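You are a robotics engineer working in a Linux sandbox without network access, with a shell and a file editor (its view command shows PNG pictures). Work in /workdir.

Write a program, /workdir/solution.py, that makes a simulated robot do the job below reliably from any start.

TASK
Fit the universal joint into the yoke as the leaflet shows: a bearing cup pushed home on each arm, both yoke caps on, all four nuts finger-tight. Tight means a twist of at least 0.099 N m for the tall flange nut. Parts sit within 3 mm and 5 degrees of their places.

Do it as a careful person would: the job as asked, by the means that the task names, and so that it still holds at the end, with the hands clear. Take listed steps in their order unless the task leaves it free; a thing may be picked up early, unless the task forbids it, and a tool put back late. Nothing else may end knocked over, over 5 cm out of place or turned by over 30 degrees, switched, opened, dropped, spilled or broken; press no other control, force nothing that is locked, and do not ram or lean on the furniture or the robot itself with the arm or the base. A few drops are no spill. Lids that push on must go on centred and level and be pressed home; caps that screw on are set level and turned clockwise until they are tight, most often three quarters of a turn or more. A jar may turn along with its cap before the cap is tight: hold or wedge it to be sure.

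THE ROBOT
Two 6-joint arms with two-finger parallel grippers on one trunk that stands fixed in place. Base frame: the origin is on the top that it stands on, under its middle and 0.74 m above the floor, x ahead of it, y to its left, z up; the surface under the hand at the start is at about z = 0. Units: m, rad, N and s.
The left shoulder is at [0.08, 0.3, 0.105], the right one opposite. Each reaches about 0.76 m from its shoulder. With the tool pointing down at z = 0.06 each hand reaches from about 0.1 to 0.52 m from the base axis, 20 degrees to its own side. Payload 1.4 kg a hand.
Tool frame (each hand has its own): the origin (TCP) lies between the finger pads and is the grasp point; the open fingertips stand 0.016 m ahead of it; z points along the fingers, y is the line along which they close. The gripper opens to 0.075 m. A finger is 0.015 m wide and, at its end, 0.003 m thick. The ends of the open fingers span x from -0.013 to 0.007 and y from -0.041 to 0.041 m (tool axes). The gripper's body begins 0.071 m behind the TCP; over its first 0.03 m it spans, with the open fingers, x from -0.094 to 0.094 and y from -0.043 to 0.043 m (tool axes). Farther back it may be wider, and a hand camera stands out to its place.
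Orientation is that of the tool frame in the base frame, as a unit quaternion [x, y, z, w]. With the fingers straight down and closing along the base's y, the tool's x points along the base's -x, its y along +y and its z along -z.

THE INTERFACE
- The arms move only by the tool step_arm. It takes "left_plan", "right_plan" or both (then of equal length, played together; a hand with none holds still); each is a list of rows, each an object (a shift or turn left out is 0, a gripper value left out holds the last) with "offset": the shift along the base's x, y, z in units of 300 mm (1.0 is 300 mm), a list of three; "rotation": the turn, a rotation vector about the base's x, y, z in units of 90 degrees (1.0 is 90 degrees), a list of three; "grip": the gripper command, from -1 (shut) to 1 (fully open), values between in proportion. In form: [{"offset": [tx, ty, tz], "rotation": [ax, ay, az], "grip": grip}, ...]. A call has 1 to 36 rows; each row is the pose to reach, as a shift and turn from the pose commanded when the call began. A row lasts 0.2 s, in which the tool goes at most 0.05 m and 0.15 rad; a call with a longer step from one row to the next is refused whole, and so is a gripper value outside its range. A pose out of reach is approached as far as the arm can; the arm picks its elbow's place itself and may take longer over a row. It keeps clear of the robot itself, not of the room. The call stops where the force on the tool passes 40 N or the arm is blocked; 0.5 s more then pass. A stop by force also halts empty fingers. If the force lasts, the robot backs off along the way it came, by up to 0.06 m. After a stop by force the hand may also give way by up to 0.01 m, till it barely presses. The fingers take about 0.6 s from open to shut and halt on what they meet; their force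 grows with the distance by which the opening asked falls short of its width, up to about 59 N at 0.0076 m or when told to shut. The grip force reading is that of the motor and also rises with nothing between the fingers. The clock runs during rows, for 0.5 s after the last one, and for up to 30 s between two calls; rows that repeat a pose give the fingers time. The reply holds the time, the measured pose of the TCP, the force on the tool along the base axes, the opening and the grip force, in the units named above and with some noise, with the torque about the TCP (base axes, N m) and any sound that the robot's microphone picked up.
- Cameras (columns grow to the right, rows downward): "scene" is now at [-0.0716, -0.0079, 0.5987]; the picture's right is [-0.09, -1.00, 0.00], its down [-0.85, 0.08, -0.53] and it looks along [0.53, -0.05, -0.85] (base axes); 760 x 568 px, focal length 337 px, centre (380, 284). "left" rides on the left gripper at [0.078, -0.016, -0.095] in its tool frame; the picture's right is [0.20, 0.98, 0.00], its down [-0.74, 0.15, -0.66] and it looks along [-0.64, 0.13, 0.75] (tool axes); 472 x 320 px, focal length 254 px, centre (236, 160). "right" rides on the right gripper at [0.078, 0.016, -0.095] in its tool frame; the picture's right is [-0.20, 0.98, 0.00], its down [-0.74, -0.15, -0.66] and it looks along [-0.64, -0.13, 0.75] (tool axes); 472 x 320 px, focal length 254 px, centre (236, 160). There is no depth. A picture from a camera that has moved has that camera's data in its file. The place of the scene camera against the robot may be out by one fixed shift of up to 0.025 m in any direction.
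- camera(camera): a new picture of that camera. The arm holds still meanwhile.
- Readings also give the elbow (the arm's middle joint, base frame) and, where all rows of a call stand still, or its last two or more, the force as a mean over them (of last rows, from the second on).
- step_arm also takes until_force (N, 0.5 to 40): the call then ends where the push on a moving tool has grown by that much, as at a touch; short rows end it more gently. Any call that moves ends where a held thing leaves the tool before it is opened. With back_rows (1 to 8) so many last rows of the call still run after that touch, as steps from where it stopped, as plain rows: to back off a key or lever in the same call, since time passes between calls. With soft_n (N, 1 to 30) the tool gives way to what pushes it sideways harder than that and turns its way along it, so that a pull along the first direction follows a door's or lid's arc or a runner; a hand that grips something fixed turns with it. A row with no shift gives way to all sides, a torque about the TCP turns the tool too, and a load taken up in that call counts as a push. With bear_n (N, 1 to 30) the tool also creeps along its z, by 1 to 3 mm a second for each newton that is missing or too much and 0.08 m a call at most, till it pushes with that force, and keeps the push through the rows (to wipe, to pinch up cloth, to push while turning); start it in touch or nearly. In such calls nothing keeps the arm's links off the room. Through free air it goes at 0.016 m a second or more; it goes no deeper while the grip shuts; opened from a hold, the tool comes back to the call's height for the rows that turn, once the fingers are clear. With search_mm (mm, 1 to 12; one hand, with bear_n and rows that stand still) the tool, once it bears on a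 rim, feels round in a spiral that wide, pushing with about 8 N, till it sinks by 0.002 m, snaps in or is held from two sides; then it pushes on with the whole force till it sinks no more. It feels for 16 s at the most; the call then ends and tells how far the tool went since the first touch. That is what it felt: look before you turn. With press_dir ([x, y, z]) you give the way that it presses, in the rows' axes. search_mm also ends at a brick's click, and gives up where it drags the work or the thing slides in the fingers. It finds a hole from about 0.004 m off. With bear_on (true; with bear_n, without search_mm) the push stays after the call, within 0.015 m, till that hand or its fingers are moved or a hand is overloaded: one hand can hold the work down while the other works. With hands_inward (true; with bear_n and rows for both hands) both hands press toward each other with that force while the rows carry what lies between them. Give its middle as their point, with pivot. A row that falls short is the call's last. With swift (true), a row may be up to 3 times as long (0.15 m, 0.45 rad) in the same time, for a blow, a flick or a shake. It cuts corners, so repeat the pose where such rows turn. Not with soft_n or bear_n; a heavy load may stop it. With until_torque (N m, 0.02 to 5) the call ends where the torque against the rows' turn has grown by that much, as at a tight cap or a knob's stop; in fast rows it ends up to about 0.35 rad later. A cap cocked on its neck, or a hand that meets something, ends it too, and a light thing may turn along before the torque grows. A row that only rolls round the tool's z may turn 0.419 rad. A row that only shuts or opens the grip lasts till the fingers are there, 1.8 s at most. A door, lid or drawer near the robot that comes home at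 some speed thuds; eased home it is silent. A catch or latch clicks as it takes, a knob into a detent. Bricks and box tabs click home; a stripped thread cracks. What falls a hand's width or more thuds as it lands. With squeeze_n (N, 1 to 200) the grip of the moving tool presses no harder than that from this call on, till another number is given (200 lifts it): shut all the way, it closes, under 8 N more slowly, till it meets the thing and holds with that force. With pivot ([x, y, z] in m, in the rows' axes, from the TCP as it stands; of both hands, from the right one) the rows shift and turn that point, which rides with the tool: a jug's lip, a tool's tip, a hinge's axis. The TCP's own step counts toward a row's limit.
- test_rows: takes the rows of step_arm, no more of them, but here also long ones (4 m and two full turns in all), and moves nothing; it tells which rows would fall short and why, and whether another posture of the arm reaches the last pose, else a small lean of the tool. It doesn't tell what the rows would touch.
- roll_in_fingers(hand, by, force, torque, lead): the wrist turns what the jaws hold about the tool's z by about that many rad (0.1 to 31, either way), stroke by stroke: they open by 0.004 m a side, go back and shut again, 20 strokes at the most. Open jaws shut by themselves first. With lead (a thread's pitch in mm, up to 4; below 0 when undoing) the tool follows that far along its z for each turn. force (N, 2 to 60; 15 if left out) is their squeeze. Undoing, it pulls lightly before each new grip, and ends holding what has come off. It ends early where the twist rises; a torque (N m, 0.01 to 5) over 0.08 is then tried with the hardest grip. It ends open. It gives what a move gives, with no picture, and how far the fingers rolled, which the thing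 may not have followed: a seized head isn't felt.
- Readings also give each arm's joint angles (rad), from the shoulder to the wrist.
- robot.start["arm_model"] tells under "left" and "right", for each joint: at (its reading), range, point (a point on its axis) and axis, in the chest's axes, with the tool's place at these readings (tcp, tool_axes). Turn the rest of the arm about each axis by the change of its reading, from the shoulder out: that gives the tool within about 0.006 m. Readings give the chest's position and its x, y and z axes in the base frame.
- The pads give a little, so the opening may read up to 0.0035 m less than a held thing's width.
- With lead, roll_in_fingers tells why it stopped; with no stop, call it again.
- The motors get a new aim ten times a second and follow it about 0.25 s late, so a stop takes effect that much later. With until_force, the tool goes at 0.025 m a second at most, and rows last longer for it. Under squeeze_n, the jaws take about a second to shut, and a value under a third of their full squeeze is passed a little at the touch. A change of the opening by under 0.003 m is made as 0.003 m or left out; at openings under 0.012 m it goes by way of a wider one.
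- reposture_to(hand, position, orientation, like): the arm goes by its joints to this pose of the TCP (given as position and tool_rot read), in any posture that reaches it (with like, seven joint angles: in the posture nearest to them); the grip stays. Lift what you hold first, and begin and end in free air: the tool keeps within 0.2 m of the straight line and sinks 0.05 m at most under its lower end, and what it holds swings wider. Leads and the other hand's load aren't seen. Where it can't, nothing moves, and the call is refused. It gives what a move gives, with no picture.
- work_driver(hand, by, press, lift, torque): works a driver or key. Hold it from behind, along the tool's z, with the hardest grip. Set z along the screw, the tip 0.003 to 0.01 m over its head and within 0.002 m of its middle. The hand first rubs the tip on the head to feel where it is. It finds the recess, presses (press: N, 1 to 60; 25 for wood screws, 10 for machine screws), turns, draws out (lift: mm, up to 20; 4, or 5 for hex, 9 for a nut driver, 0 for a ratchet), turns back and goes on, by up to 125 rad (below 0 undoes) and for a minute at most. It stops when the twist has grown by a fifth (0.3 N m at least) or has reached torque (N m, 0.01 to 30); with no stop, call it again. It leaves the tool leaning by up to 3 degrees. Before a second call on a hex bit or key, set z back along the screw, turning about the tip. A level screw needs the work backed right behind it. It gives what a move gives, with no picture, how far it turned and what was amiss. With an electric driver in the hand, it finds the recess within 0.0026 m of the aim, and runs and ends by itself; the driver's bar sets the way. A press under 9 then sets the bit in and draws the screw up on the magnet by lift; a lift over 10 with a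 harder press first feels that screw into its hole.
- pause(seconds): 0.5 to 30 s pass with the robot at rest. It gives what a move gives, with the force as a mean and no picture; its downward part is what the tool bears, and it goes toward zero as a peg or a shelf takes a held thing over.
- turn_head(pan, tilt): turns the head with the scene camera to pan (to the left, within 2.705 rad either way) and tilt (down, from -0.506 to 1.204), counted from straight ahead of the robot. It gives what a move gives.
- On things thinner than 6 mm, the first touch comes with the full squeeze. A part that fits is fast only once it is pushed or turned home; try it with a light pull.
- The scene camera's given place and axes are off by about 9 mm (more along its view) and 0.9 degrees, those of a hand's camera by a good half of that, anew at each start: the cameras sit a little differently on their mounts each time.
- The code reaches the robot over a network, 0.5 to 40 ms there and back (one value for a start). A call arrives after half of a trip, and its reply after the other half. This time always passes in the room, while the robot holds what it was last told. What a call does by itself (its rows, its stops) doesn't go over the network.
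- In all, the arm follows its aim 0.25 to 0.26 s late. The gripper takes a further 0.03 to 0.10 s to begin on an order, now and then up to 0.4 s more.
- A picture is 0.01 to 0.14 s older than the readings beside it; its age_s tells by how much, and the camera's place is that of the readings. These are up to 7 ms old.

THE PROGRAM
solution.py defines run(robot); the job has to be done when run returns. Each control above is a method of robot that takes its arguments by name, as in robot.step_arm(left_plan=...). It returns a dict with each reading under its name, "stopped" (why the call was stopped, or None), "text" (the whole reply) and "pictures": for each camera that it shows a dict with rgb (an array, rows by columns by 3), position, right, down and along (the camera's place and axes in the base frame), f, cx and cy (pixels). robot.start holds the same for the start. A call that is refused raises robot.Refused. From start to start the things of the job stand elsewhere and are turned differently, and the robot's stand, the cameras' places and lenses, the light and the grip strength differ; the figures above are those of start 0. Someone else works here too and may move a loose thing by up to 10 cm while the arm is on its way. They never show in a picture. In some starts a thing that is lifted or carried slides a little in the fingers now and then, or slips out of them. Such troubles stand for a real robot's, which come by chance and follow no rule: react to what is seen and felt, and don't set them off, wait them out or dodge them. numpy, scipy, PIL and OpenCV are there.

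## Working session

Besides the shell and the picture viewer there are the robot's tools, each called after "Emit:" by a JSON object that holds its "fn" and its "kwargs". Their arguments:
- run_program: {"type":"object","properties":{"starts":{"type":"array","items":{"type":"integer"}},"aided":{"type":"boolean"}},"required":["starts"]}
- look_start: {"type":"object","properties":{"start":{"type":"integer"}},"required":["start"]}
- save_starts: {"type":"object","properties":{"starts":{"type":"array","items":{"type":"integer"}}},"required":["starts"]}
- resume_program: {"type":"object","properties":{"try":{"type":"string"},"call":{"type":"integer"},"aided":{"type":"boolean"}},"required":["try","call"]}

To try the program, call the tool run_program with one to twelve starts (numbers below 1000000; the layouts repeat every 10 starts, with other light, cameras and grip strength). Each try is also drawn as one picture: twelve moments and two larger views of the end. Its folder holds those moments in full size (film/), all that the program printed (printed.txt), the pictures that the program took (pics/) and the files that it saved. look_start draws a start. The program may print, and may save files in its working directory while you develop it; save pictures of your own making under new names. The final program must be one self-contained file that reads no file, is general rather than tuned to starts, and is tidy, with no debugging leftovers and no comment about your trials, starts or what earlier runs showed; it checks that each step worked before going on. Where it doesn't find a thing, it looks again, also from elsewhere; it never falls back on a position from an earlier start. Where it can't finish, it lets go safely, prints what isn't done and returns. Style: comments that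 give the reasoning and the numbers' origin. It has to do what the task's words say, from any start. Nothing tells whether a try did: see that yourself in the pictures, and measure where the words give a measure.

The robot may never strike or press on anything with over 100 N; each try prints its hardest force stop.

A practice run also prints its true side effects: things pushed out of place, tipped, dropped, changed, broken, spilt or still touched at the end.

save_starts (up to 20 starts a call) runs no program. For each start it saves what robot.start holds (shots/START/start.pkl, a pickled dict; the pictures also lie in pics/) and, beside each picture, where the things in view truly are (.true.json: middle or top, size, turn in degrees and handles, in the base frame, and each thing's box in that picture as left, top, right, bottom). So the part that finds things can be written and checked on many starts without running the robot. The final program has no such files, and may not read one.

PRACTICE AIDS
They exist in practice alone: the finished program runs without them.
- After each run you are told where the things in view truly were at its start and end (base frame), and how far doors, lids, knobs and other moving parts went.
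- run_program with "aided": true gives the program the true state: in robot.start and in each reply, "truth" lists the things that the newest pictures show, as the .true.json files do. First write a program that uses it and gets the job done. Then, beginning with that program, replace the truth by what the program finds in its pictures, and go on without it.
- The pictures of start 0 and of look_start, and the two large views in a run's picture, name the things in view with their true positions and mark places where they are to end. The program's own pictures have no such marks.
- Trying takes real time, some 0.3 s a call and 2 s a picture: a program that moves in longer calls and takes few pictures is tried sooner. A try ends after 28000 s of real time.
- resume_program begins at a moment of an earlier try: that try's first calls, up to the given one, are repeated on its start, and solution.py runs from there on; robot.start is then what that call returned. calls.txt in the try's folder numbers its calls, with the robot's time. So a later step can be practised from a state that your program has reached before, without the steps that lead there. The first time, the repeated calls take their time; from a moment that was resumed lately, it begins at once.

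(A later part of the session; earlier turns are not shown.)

```bash
cd /workdir; cat src/job.py
```

```text
# ---------------------------------------------------------------- the job

NUT_HOME = 91.5 * MM        # the height of a nut's middle when it is down on the cap
NEARLY_HOME = NUT_HOME + 3 * MM     # pictures give that height to 1.5 mm; a crossed thread would jam 6 mm up
PITCH = 1.25 * MM           # of the M8 studs
TIGHT = 0.15                # N m at which a stroke stops: half as much again as the task asks
ROUND_NUT = 0.022           # an opening that leaves 4 mm beside its corners
BEARING = 10                # N upward that tell of a touch; the joints' friction gives 3 that way
OVER_NUT = pose(0.014 * EZ)     # from a grip on a nut to where the tips are 6 mm above it
ON_LINE = 6.5 * MM          # how far beside its way in a part may seem to be: 3 mm tried aside, and as much unseen


def plan_of_work(yoke):
    """The leaflet's steps: the spider, the cups in the saddles, the free cups, the caps, the nuts crosswise."""
    centre, circling, sideways = yoke @ AXIS, [1.5 * EX, 1.5 * EY], [2.7 * EY, 0 * EZ]
    yield Goal("the spider", SPIDERS, centre, EZ, lead=15, catch=2, shorts=[0], sway=circling)
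    for k, arm in zip((0, 2, 1, 3), ("first saddle", "second saddle", "first free arm", "second free arm")):
        seat = centre @ spin(k * 90 * DEG * EZ) @ lying_at(32.3 * MM * EX, math.pi)
        catch, shorts = (8, [0, 3, 6]) if k % 2 else (10, [0, 3, 6, 9])
        yield Goal(f"the cup of the {arm}", CUPS, seat, -EX, lead=20, catch=catch, shorts=shorts, sway=sideways)
    for side, name in ((1, "first"), (-1, "second")):
        seat = centre @ lying_at(np.array([side * STUD_X, 0, CAP_HEIGHT / 2]) * MM, math.pi / 2)
        yield Goal(f"the {name} cap", CAPS, seat, EZ, lead=35, catch=12, shorts=[0, 3, 6], sway=circling)
    for a, b, name in ((1, 1, "first"), (-1, -1, "second"), (1, -1, "third"), (-1, 1, "fourth")):
        seat = yoke @ pose(np.array([a * STUD_X, b * STUD_Y, STUD_TOP + 2]) * MM)      # where its thread takes
        yield Goal(f"the {name} nut", NUTS, seat, EZ, lead=8, catch=2.5, shorts=[0], sway=circling)


def in_pads(planned, place, share=1.0):
    """Between the pads a part can only slide and turn in their plane."""
    return nudged(planned, share * gap(planned, place) * [1, 0, 1, 0, 1, 0])


def apart(A, B, lever):
    """How far two poses differ, with a turn counted at the end of a lever."""
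    return size(gap(A, B) * [1, 1, 1, lever, lever, lever])


class Fitter(Scout):
    """Brings the parts to their places."""

    def __init__(self, robot):
        super().__init__(robot)
        self.goals, self.steps, self.goal, self.planner = [], [], None, None
        self.hint = None        # where the part in work was last, once it is out of sight
        self.taken = None       # the held part's pose in the hand when it was gripped, or when it last slid
        self.misfits = 0        # how often it would not go in

    # ---- measuring

    @property
    def seat(self):
        """A cup's place follows the spider, which has a millimetre of play; in a saddle it follows half way."""
        goal, spider = self.goal, self.goals[0]
        if goal.kind is not CUPS:
            return goal.seat
        on_arm = spider.thing.place @ inverse(spider.seat) @ goal.seat
        in_saddle = abs(goal.seat[:3, 0] @ self.bench.yoke[:3, 0]) > 0.5
        place = goal.seat[:3, 3] + (on_arm - goal.seat)[:3, 3] * [1, 1, 0] * (0.5 if in_saddle else 1.0) + 0.3 * MM * EZ
        return pose(place, goal.seat[:3, :3] if in_saddle else lying_at(place, heading(on_arm[:3, 0]))[:3, :3])

    @property
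    def way_out(self):
        return self.seat[:3, :3] @ self.goal.way_out

    def standing_out(self, place):
        return float((place - self.seat)[:3, 3] @ self.way_out)

    def on_line(self, place):
        return size(np.cross((place - self.seat)[:3, 3], self.way_out)) < ON_LINE

    def follow_spider(self, picture):
        spider = self.goals[0]
        if self.goal.kind is CUPS and picture.tied:
            match = picture.fit(single(SPIDER), spider.thing.place, spider.seat, belief([1, 1, 0.3], [0.5, 0.5, 3]),
                                self.bench.assembly(spider.thing) + self.carried(picture))
            if match.share > 0.45 and match.count > 50:
                spider.thing.place = match.place

    def spider_is_askew(self):
        """Till a cup holds it, a push on its arm may turn it. At 3.5 degrees the arm's chamfer misses a cup in the saddle."""
        spider = self.goals[0]
        return self.goal.kind is CUPS and len(self.bench.fitted) == 1 and abs(gap(spider.seat, spider.thing.place)[5]) > 3.5 * DEG

    def measure(self, picture, distances):
        """The pose of a part that is on its way in, about so far from its seat; None if it isn't there."""
        goal, seat, along = self.goal, self.seat, np.abs(self.goal.way_out)
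        pieces, others = single(goal.kind.shape), self.bench.assembly(goal.thing)
        firmness = belief(0.7 + 3 * along, 2 + 10 * along * (goal.kind is NUTS), seat[:3, :3])
        turns = (-20, 0, 20) if goal.kind is NUTS else (0,)
        starts = [seat @ pose(goal.way_out * distance) @ spin(angle * DEG * EZ) for distance in distances for angle in turns]
        matches = [picture.fit(pieces, start, start, firmness, others, reaches=(3, 2, 2))
                   for _, start in picture.search(pieces, starts, 2, others)[:3]]
        match = max(matches, key=lambda one: one.share, default=None)
        if match is None or match.count < 30:
            return None
        score = picture.slide(picture.template(pieces, match.place, others), 0)[0]
        merit = match.share - picture.shows_through(goal.kind.shape, match.place, others) + 2 * score
        return match.place if merit > 0.45 else None

    def check(self):
        """Look where the part truly is; gives how far it stands out. One that is not there is to be found anew.

        Where two pushes seem to have done nothing, the view may mislead, so the next ones are from new sides.
        """
        goal, point = self.goal, self.seat[:3, 3]
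        self.visits = self.visits if goal.pushes > 1 else []
        lowest = NUT_HOME - point[2] if goal.kind is NUTS else 0
        for _ in range(4):
            picture = self.visit(point + 0.012 * EZ, goal.thing, self.way_out)
            if picture is None or not picture.tied:
                continue
            self.follow_spider(picture)
            place = self.measure(picture, np.arange(lowest, goal.lead, 1.5 * MM))
            if place is not None:
                goal.thing.place = place
                return self.standing_out(place)
        self.bench.fitted.remove(goal.thing)
        goal.thing, goal.pushes = None, 0
        self.lose_track(point)
        raise Trouble(f"{goal.name} is not in its place")

    def lose_track(self, point, radius=0.14):
        """Someone may have moved a part by 0.1 m, or it may have rolled."""
        self.hint = point * [1, 1, 0]
        self.forget(point, radius)

    def confirm(self, picture, thing):
        """From over a part it shows best which way round it lies."""
        seen = None if thing is self.goal.rejected else self.bench.identify(picture, thing.place[:3, 3])
        if seen is None or size((seen.place - thing.place)[:2, 3]) > 0.015:
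            return
        if seen.kind is not thing.kind or min(apart(thing.place, seen.place @ S, 0.03) for S in seen.kind.symmetries) > 0.025:
            self.bench.loose.remove(thing)
            self.bench.enter(seen)
            raise Trouble(f"the {thing.kind.name} does not lie as it seemed to")

    def relocate(self, picture, thing, place, radius, least_merit):
        """A loose part's pose as this picture has it, if it lies within so many metres of where it seemed to."""
        merit, match = self.bench.locate(picture, thing.kind, place, radius, spread=0.7 * radius / MM, tries=3)
        if merit < least_merit:
            self.lose_track(thing.place[:3, 3])
            self.bench.chart(picture)
            raise Trouble(f"the {thing.kind.name} is no longer where it was")
        thing.place = settled(match.place, thing.place)
        return match.place

    def watch(self):
        """A picture with a part in the hand: is it still there, and has it slid?

        Pictures tell little along the line of sight, so the pose at the grip keeps a pull on the estimate.
        """
        hand, held = self.busy, self.held
        picture = self.look(hand)
        if hand.width < 0.006:
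            self.note_loss(picture.tool @ held.place)
            raise Trouble(f"the {held.kind.name} has slipped out of the fingers")
        pieces, others, axes = single(held.kind.shape), self.bench.assembly(), picture.tool[:3, :3]
        expected, firmness = picture.tool @ in_pads(self.taken, held.place, 0.6), belief([1.5, 0.3, 1.5], [0.7, 1.5, 0.7], axes)
        match = picture.fit(pieces, picture.tool @ held.place, expected, firmness, others)
        if match.share < 0.7:
            starts = [nudged(expected, np.r_[axes[:, 2] * z, axes[:, 1] * angle * DEG])
                      for z in (-0.004, 0, 0.004, 0.008) for angle in range(-60, 61, 10)]
            for _, start in picture.search(pieces, starts, 10, others, level=False)[:4]:
                start = picture.tool @ in_pads(self.taken, inverse(picture.tool) @ start)
                other = picture.fit(pieces, start, start, firmness, others)
                match = other if other.share > match.share + 0.08 else match
        if held.kind is NUTS and match.share < 0.8:     # one that lay on its side may have its flange at the other end
            start = nudged(match.place, np.r_[0, 0, 0, math.pi * axes[:, 1]])
            other = picture.fit(pieces, start, start, firmness, others)
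            match = other if other.share > max(0.8, match.share + 0.15) else match
        if match.share > 0.3:
            held.place = inverse(picture.tool) @ match.place
        if apart(self.taken, held.place, 0.025) > 0.004:
            self.taken = in_pads(self.taken, held.place)
        self.follow_spider(picture)
        return picture

    def note_loss(self, place):
        """A part that is lost close to its seat may have stayed in it."""
        kind, self.held = self.held.kind, None
        if self.on_line(place) and abs(self.standing_out(place)) < self.goal.lead + 0.012:
            self.goal.thing = Thing(kind, self.seat)
            self.bench.fitted.append(self.goal.thing)
        else:
            self.lose_track(place[:3, 3])

    # ---- taking

    def withdraw(self, hand, distance=0.025):
        """Out along the fingers as far as the arm lets it, and a little up."""
        place = hand.chain.tool(hand.aimed())
        for share in (1, 0.5):
            away = pose(0.003 * EZ) @ place @ pose(-share * distance * EZ)
            if hand.margin(hand.chain.solve(away)) > 0:
                hand.glide(away, pressing=True, rest=1)
                return

    def pick(self):
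        thing = self.find(self.goal.kind, self.hint)
        choice = self.planner.pick(thing)
        if choice.cost > 2 * STOP_COST + 2:
            choice = self.planner.shove(thing, choice)
        hand, planned = choice.hand, thing.place
        if not np.isfinite(choice.cost):
            if thing is self.goal.rejected:
                raise DeadEnd(f"the {thing.kind.name} can't be taken out again")
            self.bench.loose.remove(thing)
            self.hint = thing.place[:3, 3]
            self.inspect(self.hint, thing.kind)     # from another side more of its surroundings may show
            raise NoRoom(f"there is no way to take the {thing.kind.name}")
        if not hand.calibrated:
            self.planner = None
            return self.calibrate(hand)
        if choice.grasp is None:
            return self.shove(thing, choice)
        self.go(hand, HOVER @ thing.place @ choice.grasp, min(choice.width + self.goal.spare(thing), OPENING))
        picture = self.look(hand)
        self.confirm(picture, thing)
        place = self.relocate(picture, thing, planned, 0.02, 0.7)
        if apart(planned, thing.place, 0.03) > 0.008:
            return self.bench.clear_round(thing)        # the grasp is to be chosen anew
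        for height in (0.012, 0, 0, 0, 0, 0):
            ending = hand.glide(pose(height * EZ) @ place @ choice.grasp, pace=0.01)
            if ending or hand.reading("ft_force")[2] > BEARING:
                self.withdraw(hand)
                raise Trouble(ending or "the hand met something")
            place = self.relocate(self.look(hand), thing, place, 0.004, 0.45)       # the fingers shade it now
            miss = (inverse(hand.place) @ place @ choice.grasp)[:3, 3]
            if size(miss * [1, 0.4, 1]) < 0.9 * MM:     # along y the pads centre the part
                break
        self.grip(hand, thing, choice.width)
        self.taken, self.misfits = in_pads(inverse(choice.grasp), inverse(hand.place) @ place), 0
        self.held = Thing(thing.kind, self.taken)
        self.bench.loose.remove(thing)
        hand.glide(HOVER @ hand.place, pace=0.008)

    def shove(self, thing, choice):
        """Push a part into the open, slowly so that it does not roll on; there it is looked for anew."""
        hand = choice.hand
        self.go(hand, HOVER @ choice.place, 0.0)
        self.look(hand)
        self.lose_track(thing.place[:3, 3] + choice.short / 2, SHOVE)
        ending = (hand.glide(choice.place, pace=0.008) or hand.glide(pose(choice.short) @ choice.place, pace=0.004, pressing=True)
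                  or hand.glide(pose(0.9 * choice.short) @ choice.place, pressing=True, rest=0))
        hand.glide(HOVER @ hand.place, pressing=True)
        if ending:
            raise Trouble(ending)
        self.inspect(thing.place[:3, 3] + choice.short, thing.kind)

    def grip(self, hand, thing, width):
        """At 30 N the pads give by 0.3 to 1 mm. A wider reading means that they hold more, such as a cup's cradle."""
        hand.open_to(0, squeeze_n=30)
        if not -3.5 * MM < hand.width - width < (0 if thing.kind is CUPS else 2.2 * MM):
            hand.open_to(min(width + self.goal.spare(thing), OPENING))
            self.withdraw(hand)
            self.lose_track(thing.place[:3, 3])
            raise Trouble(f"the fingers did not close on the {thing.kind.name} as they should")
        if thing.kind is not NUTS:
            hand.open_to(0, squeeze_n=50)

    # ---- putting

    def let_go(self, spare):
        """The wrist is soft and would spring up, so first the part's weight is handed over to what it rests on."""
        hand = self.busy
        hand.press(hand.place, -self.held.kind.weight * EZ)
        thing, self.held = Thing(self.held.kind, hand.place @ self.held.place), None
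        hand.open_to(min(hand.width + spare + MM, OPENING))
        self.withdraw(hand)
        return thing

    def put(self, aside=False):
        """A part that twice would not go in is put down, to be looked at and taken anew."""
< truncated lines 278-281 >
...         raise NoRoom(f"there is no way to put the {self.held.kind.name} anywhere")
        (self.put_down if choice.short is None else self.insert)(choice)

    def has_slid(self, planned):
        return apart(planned, self.held.place, 0.025) > 0.003

    def put_down(self, choice):
        hand, planned = self.busy, self.held.place
        self.go(hand, HOVER @ choice.place @ inverse(planned))
        self.watch()
        if self.has_slid(planned):
            return
        lowest = min(carry(choice.place, self.held.kind.shape.corners)[:, 2].min(), 0)
        for height in (0.006, -1.5 * MM):       # a little into the bench, so that it is sure to be down
            ending = hand.glide(pose((height - lowest) * EZ) @ choice.place @ inverse(self.held.place), pace=0.008)
            if ending or (height > 0 and hand.reading("ft_force")[2] > BEARING):
                hand.glide(HOVER @ hand.place)
                self.forget(choice.place[:3, 3], 0.03)
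                raise Trouble(f"the {self.held.kind.name} met something on its way down")
        thing = self.let_go(SPARE)
        thing.place = thing.kind.at_rest(thing.place)
        self.bench.enter(thing)
        self.hint = thing.place[:3, 3]
        self.room.failures.append(self.errand)      # to take it the same way again would lead round in a circle

    def holding(self, choice, distance, aside):
        """The tool's pose with the part so far out of its seat, and a little aside."""
        return pose(self.way_out * distance + aside) @ self.seat @ choice.place @ inverse(self.held.place)

    def insert(self, choice):
        """Line the part up just outside its place and work it in.

        If it stays on a rim, it most likely sits nearer to the camera than it seems to, or farther from it;
        a cup most of all, since it has no corners.
        """
        goal, hand, planned = self.goal, self.busy, self.held.place
        self.go(hand, self.holding(choice, goal.lead + 0.008, 0))
        sight = np.cross(self.way_out, np.cross(hand.place[:3, :3] @ SIGHT, self.way_out))
        for aside in (np.outer([0, -1, 1, -2, 2], sight) * (1.6 if goal.kind is CUPS else 0.9) + 0.7 * EZ) * MM:
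            if self.spider_is_askew():
                self.misfits = 2
                raise Trouble("the spider has turned aside")
            if not self.line_up(choice, aside, planned):
                return
            if self.work_in(choice, aside) < goal.catch and self.on_line(hand.place @ self.held.place):
                goal.thing = self.let_go(SLACK)
                goal.thing.place = goal.thing.place @ inverse(choice.place)
                return self.bench.fitted.append(goal.thing)
            hand.glide(self.holding(choice, goal.lead + 0.007, aside), pace=0.008, pressing=True)
        self.misfits += 1
        raise Trouble(f"{goal.name} does not go in")

    def line_up(self, choice, aside, planned):
        """By sight, and along the way in, so that the joints' friction acts as it will later. False if the part slid."""
        tied = self.watch().tied
        for distance in (0.004, 0.002, 0, 0, 0):
            if self.has_slid(planned):
                return False
            self.busy.glide(self.holding(choice, self.goal.lead + distance, aside), pace=0.008)
            picture = self.watch()
            tied |= picture.tied
            miss = gap(picture.tool @ self.held.place, self.holding(choice, self.goal.lead, aside) @ self.held.place)
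            if distance == 0 and size(np.cross(miss[:3], self.way_out)) < 0.7 * MM and size(np.cross(miss[3:], self.way_out)) < 1.5 * DEG:
                break
        if tied and self.on_line(picture.tool @ self.held.place):
            return True
        self.misfits += 1
        if not tied:
            raise Trouble("the yoke does not show from here")
        self.busy.glide(HOVER @ self.busy.place)        # it may hang on a stud
        raise Trouble(f"the {self.held.kind.name} does not get into line")

    def work_in(self, choice, aside):
        """Sway the part in, step by step; gives how far it then stands out.

        The wrist yields 2 to 5 mm to a newton, so where the part lags, some force is added. A part that
        comes down on a stud stays where it first touches, so it is to get there without swaying.
        """
        goal, out, force, stride = self.goal, self.goal.lead, 0, 6.5 * MM
        for step in range(10):
            target = max(out - stride, choice.short - 2 * MM)
            sway = goal.sway @ self.seat[:3, :3].T * (1 + force / 8) * (step > 0 or goal.kind is CUPS)
            ending = self.busy.press(self.holding(choice, target, aside), -force * self.way_out, sway, pressing=step > 0)
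            before, out = out, self.standing_out(self.watch().tool @ self.held.place)
            stuck = before - out < MM or (not force and out - target > 2.5 * MM)
            if ending or out < min(choice.short + 1.2 * MM, goal.catch - 0.8 * MM) or (stuck and (out < goal.catch or force == 4)):
                break
            force += 2 * stuck
            stride = MM if stuck else before - out if force else max(6.5 * MM, goal.lead - out)
        return out

    # ---- bringing home

    def push(self, force):
        """Push the part in with the tips of the shut fingers."""
        goal, out = self.goal, self.way_out
        face = self.seat @ pose(goal.way_out * (goal.kind.shape.corners @ goal.way_out).max(),
                                turn(np.cross(goal.way_out, EX) * math.pi / 2))
        back = pose(out * (max(self.standing_out(goal.thing.place), 0) + 0.005))
        ends, choices = face @ PUSHES, []
        for hand in self.hands:
            costs = self.room.risk(hand, np.array([ends, back @ ends]), 0.0, goal.thing).max(0)
            costs += 3 * (hand.margin(hand.beyond(hand.chain.solve(ends), -out * force)) < LIMIT_BERTH)
            choices.append(Choice(costs.min() + 0.5 * (hand is not self.busy) + 2 * (not hand.calibrated), hand, place=ends[costs.argmin()]))
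        best = cheapest(choices)
        hand = best.hand
        if not np.isfinite(best.cost):
            raise NoRoom(f"the fingers can't get behind {goal.name}")
        if not hand.calibrated:
            return self.calibrate(hand)
        self.go(hand, pose(out * 0.004) @ back @ best.place, 0.0)
        self.look(hand)
        hand.glide(back @ best.place)
        if not hand.glide(best.place, pace=0.003, rest=0, pressing=True):
            hand.press(best.place, -out * force)
        hand.glide(back @ best.place, pace=0.005, rest=0, pressing=True)
        goal.pushes += 1
        goal.thing.place = self.seat

    def stroke(self, hand):
        """The cost, the start and the length (rad) of the longest clear clockwise stroke from a grip on two flats.

        The tips stand 1.7 mm below the nut's middle. Far out, the wrist's range calls for a little lean.
        """
        nut, angles, choices = self.goal.thing, np.arange(-12, 36) * 15 * DEG, []
        for pitch, cost in ((0, 0.0), (7 * DEG, 0.5)):
            grasp = pose(-1.7 * MM * EZ, hanging(0, pitch)) @ pose(-FINGER_SKIN[0] * EZ)
            tools = np.array([nut.place @ spin(-angle * EZ) @ grasp for angle in angles])
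            risks = self.room.risk(hand, np.array([tools, OVER_NUT @ tools]), ROUND_NUT, nut).max(0)
            choices += [Choice(cost + 0.3 * risks[first:last + 1].max() + 6 / (last - first), hand, place=tools[first],
                               short=angles[last] - angles[first])
                        for first in range(0, 24, 4) for last in range(first + 3, first + 16)]
        return cheapest(choices)

    def note_nut(self, place):
        """On its stud a nut has only a height and a yaw."""
        self.goal.thing.place = lying_at([*self.goal.seat[:2, 3], place[2, 3]], heading(place[:3, 0]))

    def poise(self, hand):
        """Turn the open fingers back above the nut, and look how it stands. Gives the next stroke."""
        nut, stroke = self.goal.thing, self.stroke(hand)
        if np.isfinite(stroke.cost):
            hand.roll(OVER_NUT @ stroke.place)
            match = self.look(hand).fit(single(NUT), nut.place, nut.place, belief([0.7, 0.7, 1.5], [1, 1, 10]), self.bench.assembly(nut))
            if match.share > 0.4:
                self.note_nut(match.place)
            stroke = self.stroke(hand)
        if not np.isfinite(stroke.cost):
            raise NoRoom(f"there is no room to turn {self.goal.name}")
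        return stroke

    def turn_nut(self, hand, stroke):
        """One stroke, from above the nut to above it. Gives how far it went, and whether the torque stopped it."""
        nut, turned, ending = self.goal.thing, 0.0, None
        hand.glide(OVER_NUT @ stroke.place, stroke.place, pace=0.007)
        if size((hand.place - stroke.place)[:3, 3]) < 3.5 * MM:     # else a finger stands on the nut
            hand.open_to(0, squeeze_n=30)
        if 11.5 * MM < hand.width < 15.5 * MM:                      # 13 mm over the flats, 15 over the corners
            sinking, before = 0.8 * MM + stroke.short / (2 * math.pi) * PITCH, hand.joints[5]
            shares = [*np.linspace(0, 1, 1 + round(stroke.short / (15 * DEG)))[1:], 1]
            path = [hand.chain.solve(nudged(nut.place, -share * np.r_[sinking * EZ, stroke.short * EZ]) @ inverse(nut.place) @ stroke.place)
                    for share in shares]
            ending = hand.run(path, pressing=True, until_torque=TIGHT, swift=bool(nut.place[2, 3] > NEARLY_HOME))
            turned = abs(hand.joints[5] - before)
            self.note_nut(nudged(nut.place, -turned * np.r_[PITCH / (2 * math.pi) * EZ, EZ]))
        hand.open_to(ROUND_NUT)
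        hand.run([hand.chain.solve(OVER_NUT @ hand.chain.tool(hand.aimed()))] * 2, pressing=True)
        return turned, "torque" in (ending or "")

    def screw(self):
        """Turn the nut down stroke by stroke. It is tight when it is down and twice refuses the torque."""
        goal, nut = self.goal, self.goal.thing
        self.note_nut(nut.place)
        stroke = min(map(self.stroke, self.hands), key=lambda stroke: stroke.cost + (not stroke.hand.calibrated))
        hand, due, refusals, misses = stroke.hand, nut.place[2, 3], 0, 0
        if not np.isfinite(stroke.cost):
            raise NoRoom(f"no hand can turn {goal.name}")
        if not hand.calibrated:
            return self.calibrate(hand)
        self.go(hand, OVER_NUT @ stroke.place, ROUND_NUT)
        stroke = self.poise(hand)
        while refusals < 2:
            if nut.place[2, 3] - due > 3 * MM or misses > 3:
                raise Trouble(f"{goal.name} does not follow the fingers")
            turned, refused = self.turn_nut(hand, stroke)
            refusals = refusals + 1 if refused and turned < 12 * DEG else int(refused)
            due, misses = due - turned / (2 * math.pi) * PITCH, misses + (turned < 30 * DEG and not refused)
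            stroke = self.poise(hand)
        if nut.place[2, 3] > NEARLY_HOME:
            raise Trouble(f"{goal.name} jams before it is down")
        self.settle(lying_at([*goal.seat[:2, 3], NUT_HOME], heading(nut.place[:3, 0])))

    def settle(self, place):
        self.goal.thing.place, self.goal.done = place, True
        self.bench.firm.append(self.goal.thing)

    def finish(self):
        """Home is within half of the task's 3 mm; after more and harder pushes, within all of it."""
        goal, out = self.goal, self.check()
        home = out < np.clip(1 + 0.5 * goal.pushes, 1.5, 3) * MM
        if goal.kind is NUTS:
            self.screw()
        elif home and goal.kind is CAPS:
            self.settle(goal.seat)
        elif home and (goal.pushes or goal.kind is SPIDERS):
            goal.done = True
        elif goal.pushes < 5:
            self.push(8 + 4 * goal.pushes)
        else:
            raise DeadEnd(f"{goal.name} does not go home")

    # ---- the whole

    def achieve(self, goal):
        """Each step goes by what is in the hand and in the yoke, so after a trouble the work goes on from there.

        Where there is no room, or the work drags on beyond the usual dozen steps, ever closer poses are put up with.
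        """
        self.goal, self.planner, self.hint = goal, None, None
        self.room.failures, self.room.stoppages, self.visits = [], [], []
        goal.done, troubles, cramped = False, 0, 0
        for step in range(70):
            self.room.leeway = min(0.6 * cramped + 0.05 * max(step - 12, 0), 3) * MM
            try:
                if goal.thing:
                    self.finish()
                elif self.spider_is_askew() and not self.held:
                    return self.take_back(self.goals[0])
                else:
                    self.planner = self.planner or Planner(self.room, goal, self.seat)
                    (self.put if self.held else self.pick)()
                if goal.done:
                    return
            except Trouble as trouble:
                print(f"Working on {goal.name}: {trouble}.")
                troubles, self.planner = troubles + 1, None
                if troubles > 15:
                    break
                if isinstance(trouble, NoRoom):
                    cramped += 1
                elif self.errand:
                    self.room.failures.append(self.errand)
        raise DeadEnd(f"{goal.name} takes too many steps")

    def take_back(self, goal):
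        """Count a fitted part as loose, so that it is taken and set anew."""
        self.bench.fitted.remove(goal.thing)
        self.bench.loose.append(goal.thing)
        goal.rejected, goal.thing, goal.done = goal.thing, None, False
        self.steps.insert(0, goal)

    def work(self):
        """Work on one cup may shift another, so they are looked at again before the caps hide them, and at the end."""
        if self.bench is None:
            self.survey()
            self.goals = list(plan_of_work(self.bench.yoke))
            self.steps = self.goals[:5] + self.goals[1:4] + self.goals[5:] + self.goals[3:5]
        for _ in range(len(self.steps) + 8):
            if self.steps:
                self.achieve(self.steps[0])
                self.steps = self.steps[self.steps[0].done:]

    def leave(self):
        """Put down what is in the hand, and get the hands clear."""
        for _ in range(6):
            try:
                if not self.held:
                    return self.park()
                self.planner = Planner(self.room, self.goal, self.seat)
                self.put(aside=True)
            except Trouble as trouble:
                print(f"Clearing up: {trouble}.")


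def run(robot):
    fitter = Fitter(robot)
    try:
        fitter.work()
    except (Trouble, DeadEnd) as trouble:
        print(f"Stopped: {trouble}.")
    fitter.leave()
    missing = [goal.name for goal in fitter.goals if not goal.done] if fitter.goals else ["all of it"]
    print("Not done: " + ", ".join(missing) + "." if missing else "The joint is fitted and the nuts are tight.")
```

```bash
cd /workdir; cp old/src055/solution.py /tmp/sol055.py; ls runs/057_start191 | head -30; ls runs/057_start191 | wc -l; cat runs/057_start191/printed.txt | head -80; cat tools/lg.sh; cat tools/x.sh
```

```text
calls.txt
ck_0006.pkl
ck_0034.pkl
ck_0062.pkl
ck_0066.pkl
ck_0081.pkl
ck_0099.pkl
ck_0107.pkl
ck_0124.pkl
ck_0132.pkl
ck_0141.pkl
ck_0149.pkl
ck_0158.pkl
ck_0166.pkl
ck_0179.pkl
ck_0197.pkl
ck_0207.pkl
ck_0211.pkl
ck_0241.pkl
ck_0249.pkl
ck_0264.pkl
ck_0285.pkl
ck_0296.pkl
ck_0299.pkl
ck_0311.pkl
ck_0319.pkl
ck_0331.pkl
ck_0351.pkl
ck_0361.pkl
ck_0365.pkl
1868
Working on the first cap: the cap is no longer where it was.
Working on the first nut: the nut has slipped out of the fingers.
Working on the third nut: the third nut does not go in.
Working on the third nut: the nut has slipped out of the fingers.
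Working on the third nut: the third nut does not go in.
Working on the third nut: the third nut does not go in.
Working on the third nut: the third nut does not go in.
Working on the third nut: the third nut does not go in.
Working on the third nut: the third nut does not go in.
Working on the third nut: the third nut does not go in.
Working on the third nut: the arm is held back.
Working on the third nut: the third nut does not go in.
Working on the third nut: the third nut does not go in.
Working on the third nut: the third nut does not go in.
Working on the third nut: the nut does not get into line.
Working on the third nut: the third nut does not go in.
Working on the third nut: the third nut does not go in.
Working on the third nut: the third nut does not follow the fingers.
Stopped: the third nut takes too many steps.
Not done: the third nut, the fourth nut.
#!/bin/bash
# lg.sh RUNDIR lo hi [pattern to drop]
grep -v "${4:-^\[[0-9]*\]       fit}" /workdir/runs/$1*/log.txt | grep -v "step_arm None ..stops so far[^,]*,[^,]*$" | sed 's/ at\[[^]]*\]//' | awk -F'[][]' -v a=$2 -v b=$3 '$2>=a && $2<=b' | cut -c1-${W:-190}
#!/bin/bash
# x.sh [until] [checkpoint] -> development build ; x.sh final -> clean build
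cd /workdir; M="src/geo.py src/parts.py src/vision.py src/kinds.py src/arm.py src/bench.py src/plan.py src/scout.py src/job.py"
if [ "$1" = final ]; then tools/mk.sh $M; exit; fi
echo -e "\nUNTIL=${1:-99};RESUME='${2:+/workdir/$2}'" > v/cfg.py
tools/mk.sh $M src/draw.py v/cfg.py src/dbg.py $3
```

```bash
cd /workdir; grep -n "Trouble\|Working on\|goal\|GOAL\|===" runs/057_start191/log.txt | cut -c1-200 | tail -60; grep -c "force" runs/057_start191/log.txt
```

```text
1288:[438] PRINT Working on the first cap: the cap is no longer where it was.
1561:[530] PRINT Working on the first nut: the nut has slipped out of the fingers.
2352:[912] PRINT Working on the third nut: the third nut does not go in.
2356:[913] PRINT Working on the third nut: the nut has slipped out of the fingers.
2638:[996] PRINT Working on the third nut: the third nut does not go in.
2830:[1062] PRINT Working on the third nut: the third nut does not go in.
3105:[1150] PRINT Working on the third nut: the third nut does not go in.
3317:[1223] PRINT Working on the third nut: the third nut does not go in.
3672:[1335] PRINT Working on the third nut: the third nut does not go in.
3948:[1419] PRINT Working on the third nut: the third nut does not go in.
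3960:[1422] PRINT Working on the third nut: the arm is held back.
4229:[1516] PRINT Working on the third nut: the third nut does not go in.
4458:[1593] PRINT Working on the third nut: the third nut does not go in.
5094:[1773] PRINT Working on the third nut: the third nut does not go in.
5184:[1799] PRINT Working on the third nut: the nut does not get into line.
5516:[1891] PRINT Working on the third nut: the third nut does not go in.
5751:[1955] PRINT Working on the third nut: the third nut does not go in.
6257:[2200] PRINT Working on the third nut: the third nut does not follow the fingers.
118
```

```bash
cd /workdir; cat src/arm.py; sed -n 272,284p src/job.py
```

```text
# ---------------------------------------------------------------- arms

MOVING = [0, 1, 3, 4, 5, 6]     # the third of the seven joints listed is a dummy
UPRIGHT = np.array([0, 0, 0, 0, math.pi / 2, 0])    # the joints' readings with the arm straight up
LIMIT_BERTH = 0.05              # rad kept from a joint's end: the arm's aim lies about that far off
SPRINGS = np.array([350, 350, 350, 11, 13, 8.0])    # N m a joint gives per rad that it lags
OPENING = 0.075


class Trouble(Exception):
    """A step did not go as planned."""


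class NoRoom(Trouble):
    """A step was not begun, since no pose for it keeps clear of all things."""


class DeadEnd(Exception):
    """Trying again would not help."""


def chained(points, axes, angles):
    """How each link of a chain moves when its joints turn by these angles."""
    cross, angles = np.cross(np.eye(3), axes[:, None]), np.asarray(angles)[..., None, None]
    turns = np.eye(3) + np.sin(angles) * cross + (1 - np.cos(angles)) * (cross @ cross)
    moves = np.zeros(turns.shape[:-2] + (4, 4))
    moves[..., :3, :3], moves[..., 3, 3] = turns, 1
    moves[..., :3, 3] = points - (turns @ points[..., None])[..., 0]
    for k in range(1, len(axes)):
        moves[..., k, :, :] = moves[..., k - 1, :, :] @ moves[..., k, :, :]
    return moves


class Chain:
    """An arm's geometry, from the robot's own description. All methods take many postures at once.

    Angles count from the upright arm. That lies in one plane, and its last two axes meet in the wrist.
    """

    AXES = np.array([EZ, EY, EY, EY, EX, EZ])

    def __init__(self, model, chest):
        points, axes = np.array(model["point"])[MOVING] + chest, unit(np.array(model["axis"])[MOVING])
        moves = chained(points, axes, UPRIGHT - np.array(model["at"])[MOVING])
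        self.signs = np.sign(((moves[:, :3, :3] @ axes[..., None])[..., 0] * self.AXES).sum(1))
        self.limits = np.sort(self.angles(np.array(model["range"]).T), axis=0)
        self.limits[0, 2] = 0.35        # at 0.24 rad the arm is straight, and small moves take the elbow far
        self.base = points[0] * [1, 1, 0]
        self.points = (np.array([carry(*pair) for pair in zip(moves, points)]) - self.base) * [1, 0, 1]
        self.points[4:] = self.points[5, 0], 0, self.points[4, 2]
        self.tip = pose((carry(moves[5], np.add(model["tcp"], chest)) - self.base) * [1, 0, 1])

    def angles(self, readings):
        return (np.asarray(readings)[..., MOVING] - UPRIGHT) * self.signs

    def hinges(self, joints):
        """A point of each joint's axis, the axes, and the tool's pose."""
        moves = chained(self.points, self.AXES, joints)
        moves[..., :3, 3] += self.base
        turns = moves[..., :3, :3]
        return ((turns @ self.points[..., None])[..., 0] + moves[..., :3, 3], (turns @ self.AXES[..., None])[..., 0],
                moves[..., 5, :, :] @ self.tip)

    def tool(self, joints):
        return self.hinges(joints)[2]

    def planar(self):
        """Shoulder, upper arm, forearm and wrist link as complex numbers z + ix: a pitch multiplies them."""
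        flat = self.points[1:5, 2] + 1j * self.points[1:5, 0]
        return flat[0], np.diff(flat)

    def levers(self, joints):
        """The moment of a unit weight at the wrist about each joint."""
        outward = (self.planar()[1] * np.exp(1j * np.cumsum(joints[..., 1:4], axis=-1))).imag
        levers = np.zeros(joints.shape)
        levers[..., 1:4] = np.cumsum(outward[..., ::-1], axis=-1)[..., ::-1]
        return levers

    def solve(self, places):
        """Joints for these tool poses, with the elbow up; NaN where the arm is too short."""
        places = np.asarray(places)
        axes = places[..., :3, :3]
        wrist = places[..., :3, 3] + axes @ (self.points[5] - self.tip[:3, 3]) - self.base
        bearing = np.arctan2(wrist[..., 1], wrist[..., 0])
        cos, sin = np.cos(bearing), np.sin(bearing)
        normal = cos[..., None] * axes[..., 1, :] - sin[..., None] * axes[..., 0, :]    # the plane's, in tool axes
        pitch = np.arctan2(cos * axes[..., 0, 2] + sin * axes[..., 1, 2], axes[..., 2, 2])
        root, (upper, fore, last) = self.planar()
        span = wrist[..., 2] + 1j * np.hypot(wrist[..., 0], wrist[..., 1]) - root - last * np.exp(1j * pitch)
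        with np.errstate(invalid="ignore"):
            elbow = np.arccos((abs(span) ** 2 - abs(upper) ** 2 - abs(fore) ** 2) / (2 * abs(upper * fore)))
            elbow -= np.angle(fore / upper)
            shoulder = np.angle(span / (upper + fore * np.exp(1j * elbow)))
            return np.stack([bearing, shoulder, elbow, wrap(pitch - shoulder - elbow),
                             -np.arcsin(normal[..., 2]), np.arctan2(normal[..., 0], normal[..., 1])], -1)


class Link:
    """The robot, and its newest readings."""

    def __init__(self, robot):
        self.robot, self.now = robot, dict(robot.start)

    def do(self, control, **arguments):
        try:
            reply = getattr(self.robot, control)(**arguments)
        except self.robot.Refused as refusal:
            raise Trouble(f"{control} was refused: {refusal}") from None
        self.now.update(reply)
        return reply


class Hand:
    """One arm with its gripper and camera. Poses in and out are true ones, not the motors' readings."""

    def __init__(self, link, side):
        self.link, self.side = link, side
        self.chain = Chain(link.now["arm_model"][side], np.array(link.now["chest position"]))
        self.told_base = self.chain.base
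        self.errors = np.zeros(12)      # each joint's offset, and its sag for each metre of lever
        self.play = np.zeros(6)         # what the last sighting showed beyond that, in the joints
        self.calibrated = False
        self.bench_tint = None
        self.grip, self.aim = 1.0, self.motors
        self.home = self.motors         # where it waits; at the start it stands clear of everything
        picture = Picture(link.now["pictures"][side])
        self.told_mount = inverse(self.read) @ picture.told
        self.mount, self.mount_share = self.told_mount, 0.6
        self.find_fingers(picture)

    def reading(self, name):
        return self.link.now[f"{self.side}_{name}"]

    @property
    def width(self):
        return self.reading("grip_width")

    @property
    def read(self):
        return pose(self.reading("position") + self.chain.base - self.told_base,
                    Rotation.from_quat(self.reading("tool_rot")).as_matrix())

    @property
    def motors(self):
        """The tool's pose is read more finely than the joints, so the joints are reckoned from it."""
        rough, fine = self.chain.angles(self.reading("joint angles")), self.chain.solve(self.read)
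        return fine if np.abs(fine - rough).max() < 0.05 else rough

    def bend(self, joints, errors=None):
        errors = self.errors if errors is None else errors
        return errors[:6] + errors[6:12] * self.chain.levers(joints)

    def from_motors(self, motors):
        return motors + self.bend(motors) + self.play

    def to_motors(self, joints):
        return joints - self.play - self.bend(joints - self.errors[:6])

    @property
    def joints(self):
        return self.from_motors(self.motors)

    @property
    def place(self):
        return self.chain.tool(self.joints)

    def margin(self, joints):
        """How far the motors stay from their limits; far below 0 where there is no posture."""
        with np.errstate(invalid="ignore"):
            motors = self.to_motors(joints)
        room = np.minimum(motors - self.chain.limits[0], self.chain.limits[1] - motors).min(-1)
        return np.nan_to_num(room, nan=-9.0)

    # ---- seeing

    def fingers(self):
        return [(FINGERS[side], pose(side * self.width / 2 * EY)) for side in (1, -1)]

    def find_fingers(self, picture):
        """The fingers are in every picture: where they show tells how the camera truly sits."""
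        picture = picture.seen_from(self.told_mount)
        starts = [pose(self.told_mount[:3, 2] * depth * MM) for depth in range(-12, 13, 4)]
        for _, start in picture.search(self.fingers(), starts, 26, level=False)[:4]:
            match = picture.fit(self.fingers(), start, np.eye(4), belief(4, 0.3), reaches=(6, 4, 3, 2, 2))
            if match.share > self.mount_share:
                self.mount, self.mount_share = inverse(match.place) @ self.told_mount, match.share

    def look(self, mend_mount=False):
        picture = Picture(self.link.do("camera", camera=self.side)["pictures"][self.side], self.bench_tint)
        if mend_mount:
            self.find_fingers(picture)
        self.bench_tint = picture.bench_tint
        picture.motors, picture.tool = self.motors, self.place
        picture.camera = picture.tool @ self.mount
        picture.in_front = [(shape, inverse(self.mount) @ T) for shape, T in self.fingers()]
        return picture

    def calibrate(self, target, sightings, known=None):
        """Fit the joints' errors and the base's place to sightings of a known pose.

        Each sighting is (motors, that pose in the camera's frame). Gives how far each is then off.
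        A hand that is known already tells where the trunk stands.
        """
        motors, seen = (np.array(column) for column in zip(*sightings))
        self.chain.base = self.told_base + (known.chain.base - known.told_base if known else 0)
        # Offsets of a few degrees, sag of about one, a camera known to a millimetre, and the
        # scene camera's error, which all places on the bench have in common.
        spreads = np.r_[np.full(12, 3 * DEG), np.full(3, 0.7 * MM), np.full(3, 0.3 * DEG), np.full(2, 0.003 if known else 0.015)]

        def misses(scaled):
            x = scaled * spreads
            places = self.chain.tool(motors + self.bend(motors, x)) @ nudged(self.mount, x[12:18]) @ seen
            shifts = places[:, :3, 3] + np.r_[x[18:], 0] - target[:3, 3]
            turns = turn_vector(places[:, :3, :3] @ target[:3, :3].T)
            return np.r_[shifts.ravel() / (0.6 * MM), turns.ravel() / (0.3 * DEG), scaled]

        fitted = least_squares(misses, np.zeros(20), loss="soft_l1", f_scale=2)
        x = fitted.x * spreads
        self.errors, self.play, self.chain.base = x[:12], np.zeros(6), self.chain.base + np.r_[x[18:], 0]
        return np.linalg.norm(fitted.fun[:3 * len(motors)].reshape(-1, 3), axis=1) * 0.6 * MM

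    def correct(self, picture, true, seen):
        """A fixed thing at its true pose showed as if at another: the hand is off by the difference."""
        shift = true @ inverse(seen)
        picture.tool, picture.camera = shift @ picture.tool, shift @ picture.camera
        joints = self.chain.solve(picture.tool)
        if np.isfinite(joints).all():
            self.play = joints - picture.motors - self.bend(picture.motors)

    # ---- its own room

    def body(self, width):
        """The gripper, the wrist and the camera as balls in the tool's frame: x, y, z, radius."""
        camera, stalk = self.mount[:3, 3] - 0.009 * self.mount[:3, 2], np.array([-0.014, 0, -0.125])
        groups = [(grid((-82, -44, -4), (-31, 0, 31), [-70]) * MM, 14),
                  (grid([-90], (-38, 0, 38), [-59]) * MM, 6.5),
                  (grid((-62, -30, -2), np.array([-1, 1]) * (width / 2 / MM + 14), [-60]) * MM, 13),
                  (grid([-44], [0], (-100, -135, -170, -205)) * MM, 36),
                  (np.linspace(stalk, camera, 4)[1:3], 11), ([camera], 20)]
        return np.vstack([np.c_[points, np.full(len(points), radius * MM)] for points, radius in groups])

    def balls(self, joints, width=OPENING):
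        """For each posture the centres of the hand's balls, then 7 of the forearm, then 4 of the upper arm; and radii.

        The forearm runs 60 mm beside the elbow, and the housing of the wrist's motor stands out by 110 mm.
        """
        points, axes, tools = self.chain.hinges(np.reshape(joints, (-1, 6)))
        body, (_, shoulder, elbow, end, wrist, _) = self.body(width), points.swapaxes(0, 1)
        corner = elbow + 0.17 * (end - elbow) - 0.2 * np.cross(axes[:, 2], end - elbow)
        links = [*(wrist - out * axes[:, 4] for out in (0.04, 0.083)), *np.linspace(corner, end, 5), *np.linspace(shoulder, elbow, 6)[2:]]
        return (np.concatenate([carry_each(tools, body[:, :3]), np.stack(links, 1)], 1),
                np.r_[body[:, 3], 0.032, 0.032, np.full(9, 0.043)])

    # ---- moving

    def aimed(self, pressing=True):
        return self.from_motors(self.aim) if pressing else self.joints

    def run(self, path, width=None, pressing=False, **options):
        """Send rows through these postures; gives why the move ended early, or None.

        Rows count from the arm's own aim, which lies a little off where it stands. In free air that
        lag is kept, so each move takes out the miss of the one before. While pressing it must not
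        add up, so then the rows count from the posture that was last aimed at.
        """
        if not np.isfinite(path).all():
            raise Trouble("a move is out of reach")
        if width is not None:
            self.grip = float(np.clip(2 * width / OPENING - 1, -1, 1))
        stations = [self.aim if pressing else self.motors]
        for motors in self.to_motors(np.array(path)):       # a row may go 0.05 m and 0.15 rad at most
            step = gap(*self.chain.tool([stations[-1], motors]))
            turning = max(size(step[3:]), np.abs(motors - stations[-1])[[0, 5]].sum())
            count = 1 + int(max(size(step[:3]) / 0.044, turning / (0.4 if options.get("swift") else 0.14)))
            stations += list(np.linspace(stations[-1], motors, count + 1)[1:])
        for first in range(0, len(stations) - 1, 36):
            here, *places = self.chain.tool(stations[first:first + 37])
            rows = [{"offset": (step[:3] / 0.3).tolist(), "rotation": (step[3:] / (math.pi / 2)).tolist(),
                     "grip": self.grip} for step in (gap(here, there).round(7) for there in places)]
            reply = self.link.do("step_arm", **{self.side + "_plan": rows}, **options)
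            ending = reply["stopped"] or ("out of reach" if "out of reach" in reply["text"] else None)
            if ending:
                self.aim = self.motors
                return ending
        self.aim = stations[-1]
        return None

    def glide(self, *places, pace=0.012, rest=2, pressing=False, **options):
        """Go on straight lines through the poses, so far in a row, and rest for some rows."""
        poses, last = [], self.chain.tool(self.aimed(pressing))
        for place in places:
            step = gap(last, place)
            count = max(1, math.ceil(size(step[:3]) / pace), math.ceil(size(step[3:]) / 0.135))
            poses += [nudged(last, step * (k + 1) / count) for k in range(count)]
            last = place
        path = self.chain.solve(poses)
        if self.margin(path).min() < -0.02:
            raise Trouble("a straight move is out of reach")
        return self.run(list(path) + [path[-1]] * rest, pressing=pressing, **options)

    def roll(self, place):
        """Roll to a pose near by, the way round that the last joint allows, with the TCP on a straight line."""
        ends = np.array([self.joints, self.chain.solve(place)])
        tools = self.chain.tool(np.linspace(*ends, 2 + int(np.abs(ends[1] - ends[0])[[0, 5]].sum() / 0.33)))
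        tools[:, :3, 3] = np.linspace(*tools[[0, -1], :3, 3], len(tools))
        return self.run([*self.chain.solve(tools[1:]), ends[1], ends[1]], swift=True)

    def open_to(self, width, **options):
        return self.run([self.aimed()], width, pressing=True, **options)

    def beyond(self, joints, force):
        """For a force at the fingertips, the aim lies beyond the posture by what each joint's spring needs for its share."""
        points, axes, tools = self.chain.hinges(joints)
        tips = (tools @ pose(FINGER_SKIN[0] * EZ))[..., None, :3, 3]
        return joints + np.cross(axes, tips - points) @ force / SPRINGS

    def press(self, place, force, sway=np.zeros((2, 3)), pressing=True):
        """Go to a pose and press with the fingertips.

        On the way the hand goes round an ellipse with the two half-axes of sway, which swells and dies away.
        """
        joints = self.chain.solve(place)
        if self.margin(joints) < -0.02:
            return "out of reach"
        aim = self.beyond(joints, force)
        shares = np.linspace(0, 1, 21 if sway.any() else 6)[1:, None]
        offsets = np.c_[np.sin(5 * math.pi * shares), np.cos(5 * math.pi * shares)] @ sway * np.clip(5 * (1 - shares), 0, 1)
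        swaying = np.nan_to_num(self.chain.solve([pose(offset) @ place for offset in offsets]) - joints)
        start = self.aimed(pressing)
        return self.run(list(start + np.minimum(1.3 * shares, 1) * (aim - start) + swaying) + [aim], pressing=pressing)
        self.withdraw(hand)
        return thing

    def put(self, aside=False):
        """A part that twice would not go in is put down, to be looked at and taken anew."""
        self.watch()
        choice = self.planner.put(self.busy, inverse(self.held.place), self.busy.width + MM, aside or self.misfits > 1)
        if not np.isfinite(choice.cost):
            raise NoRoom(f"there is no way to put the {self.held.kind.name} anywhere")
        (self.put_down if choice.short is None else self.insert)(choice)

    def has_slid(self, planned):
        return apart(planned, self.held.place, 0.025) > 0.003
```

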